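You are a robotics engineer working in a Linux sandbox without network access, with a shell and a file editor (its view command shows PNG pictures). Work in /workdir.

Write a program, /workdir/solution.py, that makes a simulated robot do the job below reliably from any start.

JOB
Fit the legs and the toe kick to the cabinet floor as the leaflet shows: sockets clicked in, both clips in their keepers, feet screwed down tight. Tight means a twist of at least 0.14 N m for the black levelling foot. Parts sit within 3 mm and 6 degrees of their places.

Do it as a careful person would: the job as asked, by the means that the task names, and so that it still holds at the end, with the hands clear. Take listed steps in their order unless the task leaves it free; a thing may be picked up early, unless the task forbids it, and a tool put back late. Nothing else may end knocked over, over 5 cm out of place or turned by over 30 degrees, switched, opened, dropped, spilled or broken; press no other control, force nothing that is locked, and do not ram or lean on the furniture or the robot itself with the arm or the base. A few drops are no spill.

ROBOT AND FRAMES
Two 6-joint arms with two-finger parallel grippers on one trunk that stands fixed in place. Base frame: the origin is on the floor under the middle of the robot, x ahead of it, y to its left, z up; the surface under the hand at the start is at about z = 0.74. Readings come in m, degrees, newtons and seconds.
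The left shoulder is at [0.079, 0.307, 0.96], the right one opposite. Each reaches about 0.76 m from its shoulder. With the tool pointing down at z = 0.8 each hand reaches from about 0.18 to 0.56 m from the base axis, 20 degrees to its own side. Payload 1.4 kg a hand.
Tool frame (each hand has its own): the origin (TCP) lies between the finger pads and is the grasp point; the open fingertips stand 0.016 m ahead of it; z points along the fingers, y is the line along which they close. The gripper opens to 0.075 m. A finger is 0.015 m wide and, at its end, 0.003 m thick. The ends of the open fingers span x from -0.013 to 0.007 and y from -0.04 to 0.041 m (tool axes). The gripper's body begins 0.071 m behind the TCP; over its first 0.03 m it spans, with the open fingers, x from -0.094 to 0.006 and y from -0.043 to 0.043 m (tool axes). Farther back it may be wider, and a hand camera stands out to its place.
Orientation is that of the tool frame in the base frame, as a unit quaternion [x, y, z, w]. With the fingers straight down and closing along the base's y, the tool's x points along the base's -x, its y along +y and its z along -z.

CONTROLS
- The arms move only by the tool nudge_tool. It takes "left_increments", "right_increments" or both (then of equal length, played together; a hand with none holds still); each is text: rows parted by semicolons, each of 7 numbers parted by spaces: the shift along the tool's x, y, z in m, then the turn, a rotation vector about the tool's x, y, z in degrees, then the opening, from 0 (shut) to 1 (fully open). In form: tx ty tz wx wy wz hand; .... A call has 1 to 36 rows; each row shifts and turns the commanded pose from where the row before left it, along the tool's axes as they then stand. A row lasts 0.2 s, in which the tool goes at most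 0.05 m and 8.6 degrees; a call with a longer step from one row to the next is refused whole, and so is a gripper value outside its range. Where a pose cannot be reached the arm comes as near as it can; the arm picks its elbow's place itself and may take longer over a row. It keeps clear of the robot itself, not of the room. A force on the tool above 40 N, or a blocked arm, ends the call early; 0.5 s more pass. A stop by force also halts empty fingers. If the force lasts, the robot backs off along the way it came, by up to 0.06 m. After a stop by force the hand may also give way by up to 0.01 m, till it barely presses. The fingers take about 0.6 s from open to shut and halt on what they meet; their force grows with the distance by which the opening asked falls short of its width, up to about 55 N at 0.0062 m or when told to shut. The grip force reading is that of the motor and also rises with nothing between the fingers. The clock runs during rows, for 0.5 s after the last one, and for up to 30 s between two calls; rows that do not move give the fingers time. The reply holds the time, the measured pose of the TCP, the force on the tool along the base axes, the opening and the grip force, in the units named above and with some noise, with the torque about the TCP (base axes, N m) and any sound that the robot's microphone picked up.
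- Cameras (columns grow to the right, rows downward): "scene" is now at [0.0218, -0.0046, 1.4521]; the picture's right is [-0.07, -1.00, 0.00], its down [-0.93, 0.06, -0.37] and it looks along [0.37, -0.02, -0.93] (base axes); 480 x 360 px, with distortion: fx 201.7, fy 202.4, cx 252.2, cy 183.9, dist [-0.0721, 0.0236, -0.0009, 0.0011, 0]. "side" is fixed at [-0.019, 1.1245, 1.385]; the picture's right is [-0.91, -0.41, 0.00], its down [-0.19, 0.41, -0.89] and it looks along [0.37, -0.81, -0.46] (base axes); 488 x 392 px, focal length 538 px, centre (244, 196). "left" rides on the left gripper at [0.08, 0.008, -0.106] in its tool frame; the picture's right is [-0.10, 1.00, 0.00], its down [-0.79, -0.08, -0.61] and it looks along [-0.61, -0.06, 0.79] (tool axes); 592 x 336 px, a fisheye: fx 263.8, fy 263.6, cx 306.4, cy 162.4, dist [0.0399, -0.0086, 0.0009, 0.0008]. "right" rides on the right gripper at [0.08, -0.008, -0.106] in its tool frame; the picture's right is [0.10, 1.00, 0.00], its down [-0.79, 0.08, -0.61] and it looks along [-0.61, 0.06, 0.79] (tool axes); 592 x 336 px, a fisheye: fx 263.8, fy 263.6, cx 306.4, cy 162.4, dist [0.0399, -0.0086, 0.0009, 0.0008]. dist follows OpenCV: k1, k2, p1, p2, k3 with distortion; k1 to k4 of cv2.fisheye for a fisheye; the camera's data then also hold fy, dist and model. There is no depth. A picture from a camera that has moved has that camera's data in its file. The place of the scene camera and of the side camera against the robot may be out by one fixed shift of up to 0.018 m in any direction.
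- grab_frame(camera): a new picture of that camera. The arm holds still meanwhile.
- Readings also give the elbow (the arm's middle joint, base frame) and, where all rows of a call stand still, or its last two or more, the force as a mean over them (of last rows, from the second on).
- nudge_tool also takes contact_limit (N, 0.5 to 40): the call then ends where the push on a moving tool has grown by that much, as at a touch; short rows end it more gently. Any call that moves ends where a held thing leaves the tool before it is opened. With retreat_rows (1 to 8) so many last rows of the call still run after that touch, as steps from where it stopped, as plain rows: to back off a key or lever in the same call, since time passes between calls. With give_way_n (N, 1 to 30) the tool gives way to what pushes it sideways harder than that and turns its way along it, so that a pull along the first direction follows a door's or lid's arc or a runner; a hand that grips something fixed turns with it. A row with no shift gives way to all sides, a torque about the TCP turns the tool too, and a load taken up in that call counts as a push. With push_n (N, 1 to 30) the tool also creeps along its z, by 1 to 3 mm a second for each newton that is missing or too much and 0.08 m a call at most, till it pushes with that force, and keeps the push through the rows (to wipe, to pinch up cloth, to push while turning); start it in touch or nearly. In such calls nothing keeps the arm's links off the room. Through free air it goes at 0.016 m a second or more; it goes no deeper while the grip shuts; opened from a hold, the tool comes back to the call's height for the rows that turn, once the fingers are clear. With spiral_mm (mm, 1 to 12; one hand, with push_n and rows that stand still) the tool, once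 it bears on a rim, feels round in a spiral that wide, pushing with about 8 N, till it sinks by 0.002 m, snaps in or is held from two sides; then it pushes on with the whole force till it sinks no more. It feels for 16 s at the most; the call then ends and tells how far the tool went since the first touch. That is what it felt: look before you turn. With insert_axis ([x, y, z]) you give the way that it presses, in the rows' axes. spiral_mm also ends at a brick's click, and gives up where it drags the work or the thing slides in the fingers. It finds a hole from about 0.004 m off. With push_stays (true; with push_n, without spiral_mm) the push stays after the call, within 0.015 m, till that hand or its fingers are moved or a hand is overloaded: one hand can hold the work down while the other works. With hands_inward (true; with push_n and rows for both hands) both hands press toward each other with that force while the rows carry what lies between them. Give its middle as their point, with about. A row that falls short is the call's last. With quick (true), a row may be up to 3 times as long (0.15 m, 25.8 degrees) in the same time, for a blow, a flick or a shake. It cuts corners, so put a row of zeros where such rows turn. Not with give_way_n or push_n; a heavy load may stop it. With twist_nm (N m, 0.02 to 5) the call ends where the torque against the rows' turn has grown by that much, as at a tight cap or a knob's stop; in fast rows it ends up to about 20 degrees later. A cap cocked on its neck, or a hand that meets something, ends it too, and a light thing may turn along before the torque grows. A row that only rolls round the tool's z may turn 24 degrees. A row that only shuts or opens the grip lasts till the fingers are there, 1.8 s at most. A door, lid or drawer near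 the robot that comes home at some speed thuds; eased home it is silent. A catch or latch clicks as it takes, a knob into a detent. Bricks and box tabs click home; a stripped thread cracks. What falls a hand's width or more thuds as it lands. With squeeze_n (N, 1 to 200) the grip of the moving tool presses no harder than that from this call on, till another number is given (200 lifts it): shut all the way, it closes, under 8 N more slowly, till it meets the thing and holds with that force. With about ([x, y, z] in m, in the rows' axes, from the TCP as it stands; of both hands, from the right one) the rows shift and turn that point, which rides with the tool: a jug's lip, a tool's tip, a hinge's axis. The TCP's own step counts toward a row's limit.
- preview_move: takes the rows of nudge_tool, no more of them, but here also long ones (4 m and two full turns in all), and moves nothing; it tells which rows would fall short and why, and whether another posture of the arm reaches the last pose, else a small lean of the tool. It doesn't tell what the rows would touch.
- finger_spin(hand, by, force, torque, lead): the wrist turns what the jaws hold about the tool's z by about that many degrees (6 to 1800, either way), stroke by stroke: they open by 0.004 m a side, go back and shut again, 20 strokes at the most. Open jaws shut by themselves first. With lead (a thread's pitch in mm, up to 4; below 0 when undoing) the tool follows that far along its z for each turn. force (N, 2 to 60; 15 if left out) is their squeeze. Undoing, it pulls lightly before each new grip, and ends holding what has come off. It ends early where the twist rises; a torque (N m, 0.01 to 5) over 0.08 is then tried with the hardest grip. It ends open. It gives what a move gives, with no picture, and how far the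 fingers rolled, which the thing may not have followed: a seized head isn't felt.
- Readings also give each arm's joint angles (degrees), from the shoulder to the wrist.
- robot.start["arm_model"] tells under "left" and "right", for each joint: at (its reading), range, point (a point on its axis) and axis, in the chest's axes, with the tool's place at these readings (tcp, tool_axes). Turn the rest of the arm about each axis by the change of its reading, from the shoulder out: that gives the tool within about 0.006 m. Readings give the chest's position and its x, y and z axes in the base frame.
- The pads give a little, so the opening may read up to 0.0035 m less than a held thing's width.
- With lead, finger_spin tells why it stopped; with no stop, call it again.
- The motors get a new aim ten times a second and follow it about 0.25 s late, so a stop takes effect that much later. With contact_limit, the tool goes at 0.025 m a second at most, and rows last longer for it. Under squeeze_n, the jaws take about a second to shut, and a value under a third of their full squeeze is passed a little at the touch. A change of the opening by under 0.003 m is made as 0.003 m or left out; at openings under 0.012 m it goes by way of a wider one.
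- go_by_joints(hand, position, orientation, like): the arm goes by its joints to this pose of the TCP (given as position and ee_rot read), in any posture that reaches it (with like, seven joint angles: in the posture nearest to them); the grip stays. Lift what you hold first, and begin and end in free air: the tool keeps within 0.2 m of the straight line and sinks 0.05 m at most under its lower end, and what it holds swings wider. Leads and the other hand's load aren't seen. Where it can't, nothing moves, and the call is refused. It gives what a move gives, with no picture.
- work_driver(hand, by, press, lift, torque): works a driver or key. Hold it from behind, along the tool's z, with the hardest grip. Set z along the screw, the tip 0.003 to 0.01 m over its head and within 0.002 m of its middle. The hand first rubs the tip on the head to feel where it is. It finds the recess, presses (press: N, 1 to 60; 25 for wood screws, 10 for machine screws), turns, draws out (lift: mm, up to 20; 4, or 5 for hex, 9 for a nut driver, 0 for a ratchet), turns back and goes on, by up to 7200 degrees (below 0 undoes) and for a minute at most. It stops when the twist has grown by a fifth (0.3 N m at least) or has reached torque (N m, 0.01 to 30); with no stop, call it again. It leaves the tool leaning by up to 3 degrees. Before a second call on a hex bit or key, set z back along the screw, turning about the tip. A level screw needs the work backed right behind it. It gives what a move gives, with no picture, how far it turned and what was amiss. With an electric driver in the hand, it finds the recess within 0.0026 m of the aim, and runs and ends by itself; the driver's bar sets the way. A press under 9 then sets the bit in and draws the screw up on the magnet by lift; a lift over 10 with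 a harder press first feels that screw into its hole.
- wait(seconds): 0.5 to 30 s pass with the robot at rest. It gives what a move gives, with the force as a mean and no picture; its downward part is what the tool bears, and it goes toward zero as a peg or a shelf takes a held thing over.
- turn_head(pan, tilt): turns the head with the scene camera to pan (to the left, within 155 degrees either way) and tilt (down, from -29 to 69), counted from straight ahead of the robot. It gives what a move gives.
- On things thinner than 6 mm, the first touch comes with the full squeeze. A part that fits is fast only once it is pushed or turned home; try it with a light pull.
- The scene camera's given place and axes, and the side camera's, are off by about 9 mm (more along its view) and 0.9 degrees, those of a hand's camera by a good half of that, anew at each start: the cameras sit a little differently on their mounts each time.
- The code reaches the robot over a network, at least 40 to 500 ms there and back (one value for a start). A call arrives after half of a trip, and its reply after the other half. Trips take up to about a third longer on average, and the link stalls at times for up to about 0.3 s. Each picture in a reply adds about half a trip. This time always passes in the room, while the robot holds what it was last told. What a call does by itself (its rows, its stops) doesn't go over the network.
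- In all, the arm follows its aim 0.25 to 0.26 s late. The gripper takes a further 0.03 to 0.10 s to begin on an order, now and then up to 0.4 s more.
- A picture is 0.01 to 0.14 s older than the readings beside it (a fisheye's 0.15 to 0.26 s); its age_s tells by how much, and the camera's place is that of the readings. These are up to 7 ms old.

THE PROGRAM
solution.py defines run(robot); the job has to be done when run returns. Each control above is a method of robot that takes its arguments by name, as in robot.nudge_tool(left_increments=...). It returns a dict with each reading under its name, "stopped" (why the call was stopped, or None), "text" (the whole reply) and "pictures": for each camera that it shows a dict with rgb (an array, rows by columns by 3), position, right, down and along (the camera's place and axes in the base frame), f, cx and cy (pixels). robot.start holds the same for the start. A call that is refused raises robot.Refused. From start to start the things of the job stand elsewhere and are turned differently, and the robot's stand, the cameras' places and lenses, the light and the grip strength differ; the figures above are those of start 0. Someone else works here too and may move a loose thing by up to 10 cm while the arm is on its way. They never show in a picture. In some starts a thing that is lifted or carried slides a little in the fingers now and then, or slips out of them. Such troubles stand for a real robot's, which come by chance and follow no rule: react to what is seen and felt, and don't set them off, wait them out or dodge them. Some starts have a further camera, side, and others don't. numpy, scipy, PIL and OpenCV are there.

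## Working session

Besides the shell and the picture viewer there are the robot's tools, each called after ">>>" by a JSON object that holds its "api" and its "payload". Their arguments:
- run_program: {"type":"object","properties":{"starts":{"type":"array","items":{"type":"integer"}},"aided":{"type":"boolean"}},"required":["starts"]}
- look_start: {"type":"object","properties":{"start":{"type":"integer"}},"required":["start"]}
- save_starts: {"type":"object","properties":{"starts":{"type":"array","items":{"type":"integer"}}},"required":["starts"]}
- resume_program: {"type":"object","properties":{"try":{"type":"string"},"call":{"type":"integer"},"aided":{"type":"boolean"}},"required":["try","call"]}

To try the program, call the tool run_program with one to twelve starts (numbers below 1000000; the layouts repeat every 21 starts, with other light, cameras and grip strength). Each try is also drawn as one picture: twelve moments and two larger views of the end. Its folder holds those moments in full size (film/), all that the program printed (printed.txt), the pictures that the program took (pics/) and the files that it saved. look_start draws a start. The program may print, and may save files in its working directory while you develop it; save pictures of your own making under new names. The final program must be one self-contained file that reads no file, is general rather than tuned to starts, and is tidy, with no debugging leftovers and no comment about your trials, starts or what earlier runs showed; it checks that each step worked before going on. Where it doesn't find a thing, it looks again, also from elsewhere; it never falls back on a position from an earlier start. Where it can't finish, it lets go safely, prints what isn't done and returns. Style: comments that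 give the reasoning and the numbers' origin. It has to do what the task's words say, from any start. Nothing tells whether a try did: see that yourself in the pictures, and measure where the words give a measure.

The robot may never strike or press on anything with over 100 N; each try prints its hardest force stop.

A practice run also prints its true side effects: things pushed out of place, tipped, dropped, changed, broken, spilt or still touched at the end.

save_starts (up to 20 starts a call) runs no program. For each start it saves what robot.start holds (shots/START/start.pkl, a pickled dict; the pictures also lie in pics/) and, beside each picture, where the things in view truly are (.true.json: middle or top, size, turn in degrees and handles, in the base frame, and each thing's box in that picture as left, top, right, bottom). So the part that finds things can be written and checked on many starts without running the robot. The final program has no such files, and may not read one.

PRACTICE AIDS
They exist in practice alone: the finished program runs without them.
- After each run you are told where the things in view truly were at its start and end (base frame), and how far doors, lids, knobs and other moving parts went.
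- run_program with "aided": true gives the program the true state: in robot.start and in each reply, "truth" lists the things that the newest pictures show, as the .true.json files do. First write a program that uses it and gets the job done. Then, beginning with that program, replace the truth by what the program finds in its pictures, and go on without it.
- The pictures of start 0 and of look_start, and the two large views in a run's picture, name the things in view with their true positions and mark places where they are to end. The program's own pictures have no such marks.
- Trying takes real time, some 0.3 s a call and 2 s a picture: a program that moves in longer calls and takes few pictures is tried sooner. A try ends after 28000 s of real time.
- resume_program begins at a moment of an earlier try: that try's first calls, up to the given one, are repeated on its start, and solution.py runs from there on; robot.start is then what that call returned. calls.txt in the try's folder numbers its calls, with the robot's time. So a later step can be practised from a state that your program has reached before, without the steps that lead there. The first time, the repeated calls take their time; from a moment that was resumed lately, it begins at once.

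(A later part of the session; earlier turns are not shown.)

```bash
cd /workdir && ls && wc -l src/*.py && cat build.py && cat hooks.py
```

```text
__pycache__
b1.py
b2.py
b3.py
b4.py
b5.py
build.py
c1.py
c2.py
c3.py
cam.py
core.py
dev.py
e1.py
e2.py
e3.py
e4.py
ed.py
fs.py
g.sh
hooks.py
kin.py
lg.sh
mont.py
pics
rs.py
rs2.py
runs
rv.py
shapefit.py
shapes.py
sheet.py
shots
solution.py
src
start0
t1.py
t10.py
t11.py
t12.py
t13.py
t14.py
t2.py
t20.py
t21.py
t22.py
t3.py
t4.py
t5.py
t6.py
t7.py
t8.py
t9.py
tmp
tp.py
u1.py
u2.py
up.py
ut.py
vis.py
z.py
  191 src/p1_geometry.py
  187 src/p2_shapes.py
  312 src/p3_vision.py
  130 src/p4_kinds.py
  440 src/p5_world.py
  194 src/p6_arm.py
   65 src/p7_survey.py
  111 src/p8_plan.py
  119 src/p9_job.py
 1749 total
import glob,sys
src=''.join(open(f).read() for f in sorted(glob.glob('/workdir/src/p*.py')))
open('/workdir/core.py','w').write(src)
if len(sys.argv)>1:
    open('/workdir/solution.py','w').write(src if sys.argv[1]=='final' else src+'\n\n'+open('/workdir/hooks.py').read()+'\n'+(open(sys.argv[1]).read() if sys.argv[1]!='dev' else ''))
# ---- development hooks
import time as _time, pickle as _pickle, json as _json, glob as _glob, os as _os, traceback as _tb
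np.set_printoptions(precision=1,suppress=True,linewidth=220)
_LOG=open('log.txt','w',buffering=1); _T0=_time.time(); _ST=int(_os.getcwd().split('start')[-1].split('_')[0])
def log(*a): print('%4.0f'%(_time.time()-_T0),*a,file=_LOG)
def kname(n): return [k for k in('socket','foot','clip','board','panel','leg') if k in n][0].replace('board','toe kick')
def yaw(X): return np.degrees(np.arctan2(X[1,0],X[0,0]))
def fmt(X): return '%s %s'%(np.round(X[:3,3]*1000,1),np.round(np.degrees(Rotation.from_matrix(X[:3,:3]).as_rotvec()),1))
_CENTRE={'socket':5.5,'leg':39,'foot':15.5}
class Dev:
    truth=[]; pics=0; calls=0; scene=None; last=None
def truth0():
    T={}
    for f in _glob.glob(f'/workdir/shots/{_ST%21}/pics/*.true.json'):
        for t in _json.load(open(f))['things']: T[(t['name'],tuple(t['centre']))]=t
    return list(T.values())
def versus(t,tr):
    if not tr: return '%s %s t%.0f'%(t.kind.name,np.round(t.middle*1000).astype(int),tilt(t.pose))
    u=min(tr,key=lambda u:norm(u['centre']-t.middle)); per=360/len(t.kind.alike); dy=(yaw(t.pose)-u['yaw']+per/2)%per-per/2
    return '%s%s %s y%.0f t%.0f/%d d%.2f'%(t.kind.name,'' if kname(u['name'])==t.kind.name else '!='+kname(u['name']),np.round((t.middle-u['centre'])*1000).astype(int),dy if per>20 else 0,tilt(t.pose),u['tilt'],t.seen_from)
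def panel_versus(S,tr):
    for u in tr:
        if 'panel' in u['name']: return 'panel err %s %.1f'%(np.round((S.panel[:3,3]-u['centre'])*1000-[0,0,9],1),(yaw(S.panel)-u['yaw']+180)%360-180)
def draw(v,bodies,s=2):
    im=cv2.resize((255*(v.rgb[:,:,::-1]/255.)**0.7).astype('uint8'),None,fx=s,fy=s,interpolation=cv2.INTER_CUBIC)
    for i,(sh,X) in enumerate(bodies):
        if sh in (HOUSING,PLATFORM): continue
        for p in Outline(v,sh,X,bodies[:i]+bodies[i+1:],1).uv: cv2.circle(im,tuple(int(a) for a in np.round((p+.5)*s-.5)),0,(0,0,255),-1)
    return np.ascontiguousarray(im[::-1,::-1] if v.fisheye else im)
def state(S):
    import copy
    c=S.calibration
    return dict(cal=dict(c.__dict__),mat=S.mat,fixed=S.fixed,mats=dict(S.mats),
      things=[(t.kind.name,t.X,t.cov,t.seen_from,None if t.holder is None else 'panel' if t.holder is c else t.holder.name) for t in S.things],
      arms={n:{k:v for k,v in a.__dict__.items() if k!='scene'} for n,a in S.arms.items()})
def restore(S,d):
    S.calibration.__dict__.update(d['cal']); S.mat,S.fixed,S.mats=d['mat'],d['fixed'],d['mats']; K={k.name:k for k in(*SMALL_KINDS,BOARDS)}; S.things=[]
    for n,a in d['arms'].items(): S.arms[n].__dict__.update(a)
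    for k,X,cov,sf,h in d['things']:
        t=Thing(K[k],X,cov,sf); t.holder=None if h is None else S.calibration if h=='panel' else S.arms[h]; S.things.append(t)
def dump(o,name):
    import gzip
    with gzip.open(name,'wb',1) as f: _pickle.dump(o,f)
def undump(name):
    import gzip
    return _pickle.load(gzip.open(name,'rb'))
class Spy:
    def __init__(s,robot): s.r=robot; s.start=robot.start; s.Refused=robot.Refused; Dev.truth=robot.start.get('truth',[])
    def __getattr__(s,name):
        def f(**k):
            r=getattr(s.r,name)(**k); Dev.calls+=1
            if name=='grab_frame': Dev.pic=r['pictures'][k['camera']]; Dev.truth=r.get('truth',[])
            extra=[l for l in r['text'].split('\n') if not l.startswith(('t:','left_','right_','left joints','right joints','chest','head pan'))]
            if extra and name!='grab_frame': log('  call',Dev.calls,name,{a:b for a,b in k.items() if 'incr' not in a},' | '.join(extra)[:400])
            return r
        return f
def wrap(cls,name):
    def deco(g):
        old=getattr(cls,name); setattr(cls,name,lambda *a,**k:g(old,*a,**k))
    return deco
@wrap(Scene,'picture')
def _(old,S,name):
    v=old(S,name); Dev.pics+=1; v.number=Dev.pics; Dev.scene=S
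    d=state(S); d['mat']=d['fixed']=None
    dump(dict(pic=Dev.pic,name=name,state=d,truth=Dev.truth),'v%03d.gz'%Dev.pics); log('picture',Dev.pics,name,'call',Dev.calls); return v
@wrap(Calibration,'learn')
def _(old,c,predict,view,fit):
    X,cov=c.expect(predict,view); old(c,predict,view,fit)
    log('  learn',predict.__name__,'q%.2f s%.2f n%.0f'%(fit.quality,fit.score,fit.support),fmt(inverse(X)@fit.X),'off',c.offsets(view.name) if view.name in SIDES else '',panel_versus(Dev.scene,Dev.truth) if c.panel is not None else '')
@wrap(Scene,'see')
def _(old,S,view,thing,*a,**k):
    X=thing.pose; r=old(S,view,thing,*a,**k); f=Dev.last
    log('  see',r,'q%.2f s%.2f n%.0f c%.2f'%(f.quality,f.score,f.support,f.colours()[0] if f.support else 0),fmt(inverse(X)@thing.pose),versus(thing,Dev.truth)); return r
@wrap(Scene,'add')
def _(old,S,thing):
    old(S,thing)
    if thing.seen_from<0.6 or thing.kind is BOARDS: log('  add',versus(thing,Dev.truth))
_best_fit=best_fit
def best_fit(*a,**k):
    Dev.last=_best_fit(*a,**k); return Dev.last
def guarded(f):
    def run(robot):
        try: f(Spy(robot))
        except Exception: log(_tb.format_exc()); print(_tb.format_exc()[-300:])
    return run
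@wrap(Arm,'settle')
def _(old,A,goal,point=PAD,*a,**k):
    n=Dev.calls; r=old(A,goal,point,*a,**k); o=A.off(goal,point); log('  settle',r,Dev.calls-n,o[:3]*1000,np.degrees(o[3:])); return r
@wrap(Planner,'plan')
def _(old,S,kind,seat):
    t0=_time.time(); m=old(S,kind,seat); hp=lambda M:'lean%.0f room%.0f roll%.0f'%(180-tilt(M),joint_room(m.arm.joints_at(M)),m.arm.joints_at(M)[5])
    log('plan',kind.name,np.round(m.thing.middle*1000).astype(int),m.arm.name,'c%.1f g%d w%.1f'%(m.cost,m.index[1],kind.costs[m.index[1]]),hp(m.pick),'->',hp(m.place),np.round(m.target[:3,3]*1000).astype(int),'final' if m.final else 'STAGE','%.1fs'%(_time.time()-t0)); return m
def checkpoint(S,name=''):
    dump(state(S),'cp_%d.gz'%Dev.calls); log('CHECKPOINT',name,Dev.calls)
def resumed(robot,run,call,cls=None):
    S=(cls or Job)(robot); restore(S,undump(f'/workdir/runs/{run}/cp_{call}.gz')); Dev.scene=S; Dev.calls=call; return S
def stat(A,goal,thing,tag):
    o=A.off(goal,thing.X[:3,3]); log(tag,'off',o[:3]*1000,np.degrees(o[3:]),'F',A.force,'w%.1f'%(A.width*1000),'aim-read',(A.aim-A.read_pose)[:3,3]*1000)
def true_in(t,seat):
    P=[u for u in Dev.truth if 'panel' in u['name']]; 
    if not P or not Dev.truth: return 'no truth'
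    P=P[0]; u=min(Dev.truth,key=lambda u:norm(u['centre']-t.middle)); S=Dev.scene
    F=shift(np.add(P['centre'],[0,0,.009]))@rot(2,np.clip((yaw(S.panel)-P['yaw']+180)%360-180,-.5,.5)+P['yaw'])@seat
    c={'socket':(0,0,5.5),'leg':(0,0,39),'foot':(0,0,15.5),'clip':(0,-11,10),'toe kick':(0,6,42.5)}[t.kind.name]; per=360/len(t.kind.alike)
    return 'TRUE %s y%.0f t%d'%(carry(inverse(F),u['centre'])*1000-c,(u['yaw']-yaw(F)+per/2)%per-per/2,u['tilt'])
def rel(t,seat):
    S=Dev.scene; X=min(inverse(S.panel@seat)@t.pose@t.kind.alike,key=lambda X:gap(X,LEVEL)[1]); return fmt(X)+' '+true_in(t,seat)
def seat_of(t): return min(Dev.scene.seats(t.kind),key=lambda X:norm(((Dev.scene.panel@X)[:3,3]-t.pose[:3,3])[:2]))
def read_rel(t): return fmt(min(inverse(Dev.scene.panel@seat_of(t))@t.pose@t.kind.alike,key=lambda X:gap(X,LEVEL)[1]))
@wrap(Arm,'work')
def _(old,A,*a,**k):
    r=old(A,*a,**k); log('>>   work',Dev.calls,read_rel(A.load) if A.load else '','F',A.force,'T',np.round(r[A.name+'_ft_torque'],2).tolist(),'w%.1f'%(A.width*1000)); return r
@wrap(Job,'watch')
def _(old,S,t):
    v=old(S,t); log('>> watch',Dev.pics,'q%.2f'%Dev.last.quality,rel(t,seat_of(t))); return v
```

```bash
cd /workdir && cat src/p1_geometry.py src/p2_shapes.py
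```

```text
"""Fit sockets, legs, toe kick, clips and feet to a cabinet floor panel.

The joints are soft and their readings are off by degrees, while the fits leave a millimetre or
two. So every pose that matters is measured in a hand camera, by laying the outline of a solid
model on the picture: the part before it is taken, the part in the fingers, and its seat. The
panel, whose holes make a good target, calibrates arms and cameras as the work goes on.

Lengths are in metres, angles in degrees (twists: radians), poses are 4 x 4 matrices.
"""
import itertools

import cv2
import numpy as np
from scipy.spatial import ConvexHull
from scipy.spatial.transform import Rotation

cv2.setNumThreads(1)

TABLE = 0.74
UP = np.array([0.0, 0.0, 1.0])


class Trouble(Exception):
    """A step went wrong; the message says what was seen or felt."""


# ---------------------------------------------------------------------------------- geometry

def mm(*values):
    return np.array(values, float) / 1000


def norm(v):
    return np.linalg.norm(v, axis=-1)


def unit(v):
    return v / (norm(v)[..., None] + 1e-12)


def shift(p):
    p = np.asarray(p, float)
    M = np.tile(np.eye(4), p.shape[:-1] + (1, 1))
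    M[..., :3, 3] = p
    return M


def rot(axis, degrees):
    """Turn about the x, y or z axis (0, 1, 2); an array of angles gives a stack."""
    a = np.radians(degrees)
    i, j = (axis + 1) % 3, (axis + 2) % 3
    M = np.tile(np.eye(4), np.shape(a) + (1, 1))
    M[..., i, i] = M[..., j, j] = np.cos(a)
    M[..., j, i] = np.sin(a)
    M[..., i, j] = -np.sin(a)
    return M


def inverse(M):
    N = np.array(M)
    N[..., :3, :3] = np.swapaxes(M[..., :3, :3], -1, -2)
    N[..., :3, 3] = -(N[..., :3, :3] @ M[..., :3, 3:])[..., 0]
    return N


def carry(M, points):
    """Points of frame M in M's parent frame; a stack of poses gives a stack of clouds."""
    moved = np.asarray(points) @ np.swapaxes(M[..., :3, :3], -1, -2)
    return moved + (M[:3, 3] if M.ndim == 2 else M[..., None, :3, 3])


def twist(d):
    """The pose of a small motion: three shifts, then a rotation vector."""
    M = shift(d[:3])
    M[:3, :3] = cv2.Rodrigues(np.array(d[3:], float))[0]
    return M


def untwist(M):
    return np.r_[M[:3, 3], Rotation.from_matrix(M[:3, :3]).as_rotvec()]


def gap(A, B):
    """Distance and angle between two poses."""
    d = untwist(inverse(A) @ B)
    return norm(d[:3]), np.degrees(norm(d[3:]))


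def between(A, B, count):
    """Poses on the straight way from A to B, without A."""
    d = untwist(inverse(A) @ B)
    return [A @ twist(d * k / count) for k in range(1, count + 1)]


def spread(millimetres, degrees):
    """Covariance of a twist from its standard deviations."""
    return np.diag(np.r_[np.broadcast_to(millimetres, 3) / 1000,
                         np.radians(np.broadcast_to(degrees, 3))] ** 2)


def spread_in(cov, X):
    """The covariance of a frame's twist, as that of a body fixed at X in this frame."""
    N = inverse(X)
    A = np.kron(np.eye(2), N[:3, :3])
    A[:3, 3:] = np.cross(N[:3, 3], N[:3, :3].T).T
    return A @ cov @ A.T


def upright(X):
    """The level frame at X's origin that has the base's axes, seen from X."""
    return inverse(X) @ shift(X[:3, 3])


def tilt(X):
    return np.degrees(np.arccos(np.clip(X[..., 2, 2], -1, 1)))


# -------------------------------------------------------------------------------- kinematics
# Link lengths and ranges are those of robot.start["arm_model"]. The six joints that move are
# counted alike for both arms: azimuth, shoulder, elbow, wrist pitch, wrist yaw and roll.

SIDES = {"left": 1, "right": -1}
UPPER_ARM, FOREARM, WRIST_LINK = 0.264, np.hypot(0.245, 0.06), 0.074
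ELBOW_KINK = np.degrees(np.arctan2(0.06, 0.245))
WRIST_TO_TCP = np.array([0.044, 0.0, 0.1663])
JOINT_LOW = np.array([-148, -88, ELBOW_KINK, -88, -88, -118])
JOINT_HIGH = np.array([148, 118, 175, 88, 88, 118])
DOWN = rot(1, 180)


def shoulder(side):
    return np.array([0.06, 0.3 * side, 0.96])


def hand_pose(point, heading, pitch):
    """Tool at a point, fingers down and then swung up by pitch toward the heading."""
    return shift(point) @ rot(2, heading) @ rot(1, -np.asarray(pitch)) @ DOWN


def arm_chain(side, q):
    """Elbow, wrist pitch axis, wrist centre and tool pose for joint angles q."""
    q = np.asarray(q, float)
    pitch = 180 - q[..., 1:4].sum(-1)
    a = np.radians(np.stack([q[..., 1], q[..., 1] + q[..., 2] - ELBOW_KINK, 180 - pitch], -1))
    links = np.array([UPPER_ARM, FOREARM, WRIST_LINK])
    out, up = 0.02 + np.cumsum(links * np.sin(a), -1), np.cumsum(links * np.cos(a), -1)
    azimuth = np.radians(q[..., :1])
    points = shoulder(side) + np.stack([out * np.cos(azimuth), out * np.sin(azimuth), up], -1)
    tool = (shift(points[..., 2, :]) @ rot(2, q[..., 0]) @ rot(1, -pitch) @ rot(0, q[..., 4])
            @ rot(2, q[..., 5]) @ DOWN @ shift(WRIST_TO_TCP))
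    return points, tool


def tool_at(side, q):
    return arm_chain(side, q)[1]


def joints_for(side, M):
    """Elbow-up joint angles for tool poses; the elbow reads under its range when out of reach."""
    R = M[..., :3, :3]
    w = M[..., :3, 3] - R @ WRIST_TO_TCP - shoulder(side)
    azimuth = np.arctan2(w[..., 1], w[..., 0])
    c, s = np.cos(azimuth)[..., None], np.sin(azimuth)[..., None]
    ahead, across = c * R[..., 0, :] + s * R[..., 1, :], c * R[..., 1, :] - s * R[..., 0, :]
    pitch = np.arctan2(ahead[..., 2], -R[..., 2, 2])
    out = norm(w[..., :2]) - 0.02 - WRIST_LINK * np.sin(pitch)
    up = w[..., 2] + WRIST_LINK * np.cos(pitch)
    cosine = (out ** 2 + up ** 2 - UPPER_ARM ** 2 - FOREARM ** 2) / (2 * UPPER_ARM * FOREARM)
    bend = np.arccos(np.clip(cosine, -1, 1))
    lift = np.arctan2(out, up) - np.arctan2(FOREARM * np.sin(bend),
                                            UPPER_ARM + FOREARM * np.cos(bend))
    elbow = bend + np.radians(ELBOW_KINK) - np.maximum(cosine - 1, 0)
    return np.degrees(np.stack([azimuth, lift, elbow, np.pi - pitch - lift - elbow,
                                np.arcsin(np.clip(across[..., 2], -1, 1)),
                                np.arctan2(-across[..., 0], across[..., 1])], -1))


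def joint_room(q):
    """Degrees to the nearest end of a range. The last degrees of the elbow add no reach,
    so they count less."""
    room = np.minimum(q - JOINT_LOW, JOINT_HIGH - q)
    return (room * [1, 1, 0.4, 1, 1, 1]).min(-1)


def jacobian(side, q, point):
    """Shift of a point of the tool and turn of the tool (base axes) for a radian of each joint."""
    M = tool_at(side, q)
    moved = tool_at(side, q + np.degrees(1e-5) * np.eye(6))
    turned = moved[:, :3, :3] @ M[:3, :3].T
    return np.vstack([(carry(moved, [point])[:, 0] - carry(M, point)).T,
                      turned[:, 2, 1], turned[:, 0, 2], turned[:, 1, 0]]) / 1e-5


# ------------------------------------------------------------------------------------ solids
# Each solid can be hit by rays and can list the edges that it shows to an eye.

MAT, WOOD, BLACK, GREY, BLUE, BROWN, WHITE, FINGER = range(8)


def line(a, b, step):
    count = max(1, int(norm(b - a) / step))
    return a + np.outer((np.arange(count) + 0.5) / count, b - a), np.tile(unit(b - a), (count, 1))


def circle(centre, radius, step, u=np.eye(3)[0], v=np.eye(3)[1]):
    a = np.linspace(0, 2 * np.pi, max(12, int(2 * np.pi * radius / step)), endpoint=False)[:, None]
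    return centre + radius * (np.cos(a) * u + np.sin(a) * v), np.cos(a) * v - np.sin(a) * u


class Convex:
    def __init__(self, corners, stuff):
        hull = ConvexHull(corners)
        faces = hull.equations
        self.stuff = stuff
        self.planes = faces[np.unique(faces.round(5) + 0.0, axis=0, return_index=True)[1]]
        self.lines = [corners[np.intersect1d(hull.simplices[i], hull.simplices[j])]
                      for i in range(len(faces)) for j in hull.neighbors[i]
                      if i < j and faces[i, :3] @ faces[j, :3] < 0.97]
        # Points along the edges too, as the fisheye bends long ones.
        self.points = np.vstack([corners] + [line(a, b, 0.03)[0] for a, b in self.lines])

    def hit(self, eye, rays):
        slope = rays @ self.planes[:, :3].T
        slope[np.abs(slope) < 1e-9] = 1e-9
        t = -(self.planes[:, :3] @ eye + self.planes[:, 3]) / slope
        entries = np.where(slope < 0, t, -np.inf)
        entry = entries.max(1)
        struck = (entry > 0) & (entry < np.where(slope > 0, t, np.inf).min(1))
        return np.where(struck, entry, np.inf), self.planes[entries.argmax(1), :3]

    def edges(self, eye, step):
        return [line(a, b, step) for a, b in self.lines]


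def box(x, y, z, stuff):
    """A box between pairs of bounds in mm."""
    return Convex(mm(*itertools.product(x, y, z)), stuff)


class Tube:
    """An upright cylinder, perhaps with a bore (mm)."""

    def __init__(self, xy, radius, z, stuff, bore=0):
        self.centre, self.z, self.stuff = mm(*xy, 0), mm(*z), stuff
        self.radius, self.bore = mm(radius, bore)
        self.points = np.vstack([circle(self.centre + h * UP, self.radius, 0.007)[0]
                                 for h in self.z])

    def hit(self, eye, rays):
        eye = eye - self.centre
        t = (self.z[int(eye[2] > self.z[1])] - eye[2]) / (rays[:, 2] + 1e-12)
        off = norm(eye[:2] + t[:, None] * rays[:, :2])
        t = np.where((t > 0) & (off <= self.radius) & (off >= self.bore), t, np.inf)
        normal = np.tile(np.sign(eye[2] - self.z[1]) * UP, (len(rays), 1))
        a, b = (rays[:, :2] ** 2).sum(1) + 1e-12, rays[:, :2] @ eye[:2]
        for radius, side in ((self.radius, -1), (self.bore, 1))[:1 + (self.bore > 0)]:
            square = b * b - a * (eye[:2] @ eye[:2] - radius ** 2)
            wall = (side * np.sqrt(np.maximum(square, 0)) - b) / a
            p = eye + wall[:, None] * rays
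            m = (square > 0) & (wall > 0) & (wall < t) & (p[:, 2] >= self.z[0]) \
                & (p[:, 2] <= self.z[1])
            t[m], normal[m] = wall[m], -side * p[m] * [1, 1, 0] / radius
        return t, normal

    def edges(self, eye, step):
        ends = self.centre + np.outer(self.z, UP)
        if self.z[1] - self.z[0] < 0.001:
            return [circle(ends[1], self.radius, step)]
        found = [circle(end, self.radius, step) for end in ends]
        if self.bore:
            found += [circle(end, self.bore, step) for end in ends]
        v = (eye - self.centre)[:2]
        if norm(v) > self.radius:
            for a in np.arctan2(v[1], v[0]) + np.array([1, -1]) * np.arccos(self.radius / norm(v)):
                found.append(line(*(ends + self.radius * np.array([np.cos(a), np.sin(a), 0])), step))
        return found


class Ball:
    def __init__(self, centre, radius, stuff):
        self.centre, self.radius, self.stuff = mm(*centre), radius / 1000, stuff
        self.points = self.centre + self.radius * np.vstack([np.eye(3), -np.eye(3)])

    def hit(self, eye, rays):
        eye = eye - self.centre
        b = rays @ eye
        square = b * b - eye @ eye + self.radius ** 2
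        t = -b - np.sqrt(np.maximum(square, 0))
        return np.where((square > 0) & (t > 0), t, np.inf), (eye + t[:, None] * rays) / self.radius

    def edges(self, eye, step):
        w = unit(eye - self.centre)
        u = unit(np.cross(w, [0.01, 0.02, 1]))
        return [circle(self.centre, self.radius, step, u, np.cross(w, u))]


class Shape:
    """Solids that belong together. Looks gives how far each colour class speaks for it."""

    def __init__(self, solids, looks):
        self.solids = solids
        self.looks = np.array([looks.get(k, 0) for k in range(FINGER)], np.float32)
        self.points = np.vstack([s.points for s in solids])
        self.middle = (self.points.min(0) + self.points.max(0)) / 2
        self.radius = norm(self.points - self.middle).max()


def cast(bodies, rays):
    """Distance, stuff, body number and normal of what rays from the origin meet first."""
    depth, normal = np.full(len(rays), 9.0), -rays
    stuff, who = np.full(len(rays), MAT), np.full(len(rays), -1)
    for i, (shape, X) in enumerate(bodies):
        c = carry(X, shape.middle)
        near = np.flatnonzero(c @ c - np.maximum(rays @ c, 0) ** 2 < shape.radius ** 2
                              if c @ c > shape.radius ** 2 else np.ones(len(rays)))
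        if len(near):
            eye, local = inverse(X)[:3, 3], rays[near] @ X[:3, :3]
            for solid in shape.solids:
                t, n = solid.hit(eye, local)
                m = t < depth[near]
                j = near[m]
                depth[j], stuff[j], who[j], normal[j] = t[m], solid.stuff, i, n[m] @ X[:3, :3].T
    return depth, stuff, who, normal


# ------------------------------------------------------------------------------------- parts
# Sizes in mm, measured in close pictures. Origins: the panel's top, the underside of the
# socket's plate, and the lower end of leg, foot, clip and board, each as it is when fitted.

PANEL_THICKNESS = 0.018
SOCKET_PLACES = [(x, y) for y in (80, -45) for x in (-130, 130)]
DARK = {BLACK: 1, BROWN: 0.7, GREY: 0.6}

# The long edge on the toe kick's side has a dark band.
PANEL = Shape([box((-190, 190), (-119.5, 120), (-18, 0), WOOD),
               box((-190, 190), (-120, -119.5), (-18, -0.05), BLACK)]
              + [Tube((x + peg, y), 4.5, (-0.5, 0.05), BLACK)
                 for x, y in SOCKET_PLACES for peg in (-24, 24)], {WOOD: 1})
SOCKET = Shape([box((-34.8, 34.8), (-21.8, 21.8), (0, 4.5), BLACK)]
               + [box(*sides[::order], (4.5, 22), BLACK) for order in (1, -1)
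                  for sides in (((-21, 21), (13.2, 21)), ((-21, 21), (-21, -13.2)))]
               + [Tube((x, 0), 4, (-7, 0), BLACK) for x in (-24, 24)]
               + [Ball((x, 0, -7), 4, BLACK) for x in (-24, 24)], DARK)
LEG = Shape([box((-11, 11), (-11, 11), (0, 16), GREY), Tube((0, 0), 15.9, (16, 77.7), GREY, 10.4)],
            {GREY: 1, BLACK: 0.6, WHITE: 0.3})
FOOT = Shape([Tube((0, 0), 9.3, (0, 14.6), BLACK), Tube((0, 0), 24, (14.6, 31), BLACK)], DARK)
CLIP = Shape([Tube((0, 0), 21, (0, 20), BLUE, 16.8), box((-10, 10), (-43, -18), (15, 20), BLUE),
              box((-10, 10), (-43, -39), (0, 15), BLUE)], {BLUE: 1})
# Brown front and top, bare back with a U-shaped keeper behind each front leg.
BOARD = Shape([box((-190, 190), (-7.5, 8), (0, 84.5), WOOD),
               box((-190, 190), (-8, -7.5), (0, 85), BROWN),
               box((-190, 190), (-8, 8), (84.5, 85), BROWN)]
              + [box(np.add(x, span), y, (18, 32), BLACK) for x in (-130, 130)
                 for span, y in (((-15, 15), (17, 20)), ((-15, -12), (8, 20)), ((12, 15), (8, 20)))],
              {BROWN: 1, BLACK: 0.8, WOOD: 1})

# A finger is a wedge: (z, back x, front x, thickness) of its sections, in the tool frame.
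FINGER_SECTIONS = [(16.5, 2, 4, 3.4), (12.5, -9.5, 4.4, 3.8), (-13, -26, 7, 6.5),
                   (-45, -47, 10.3, 16), (-57, -62, 11.5, 20), (-66, -92, 12, 21)]


def finger(side, sections):
    rings = [[(x, side * y, z) for x in (back, front) for y in (0, thick)]
             for z, back, front, thick in sections]
    return [Convex(mm(*itertools.chain(*rings[k:k + 3])), FINGER)
            for k in range(0, len(rings) - 1, 2)]


HAND_LOOKS = {BLACK: 1, GREY: 1, BROWN: 0.7}
FINGERS = {side: Shape(finger(side, FINGER_SECTIONS[:5]), HAND_LOOKS) for side in (1, -1)}
# Wider than the real housing: what lies near its outline is left out of all fits.
HOUSING = Shape([box((-94, 14), (-68, 68), (-130, -53), FINGER)], HAND_LOOKS)


def finger_pair(width):
    """Both fingers as one shape, to find the camera's place on its mount."""
    return Shape([Convex(s.points + [0, side * width / 2, 0], FINGER)
                  for side in FINGERS for s in FINGERS[side].solids], HAND_LOOKS)
```

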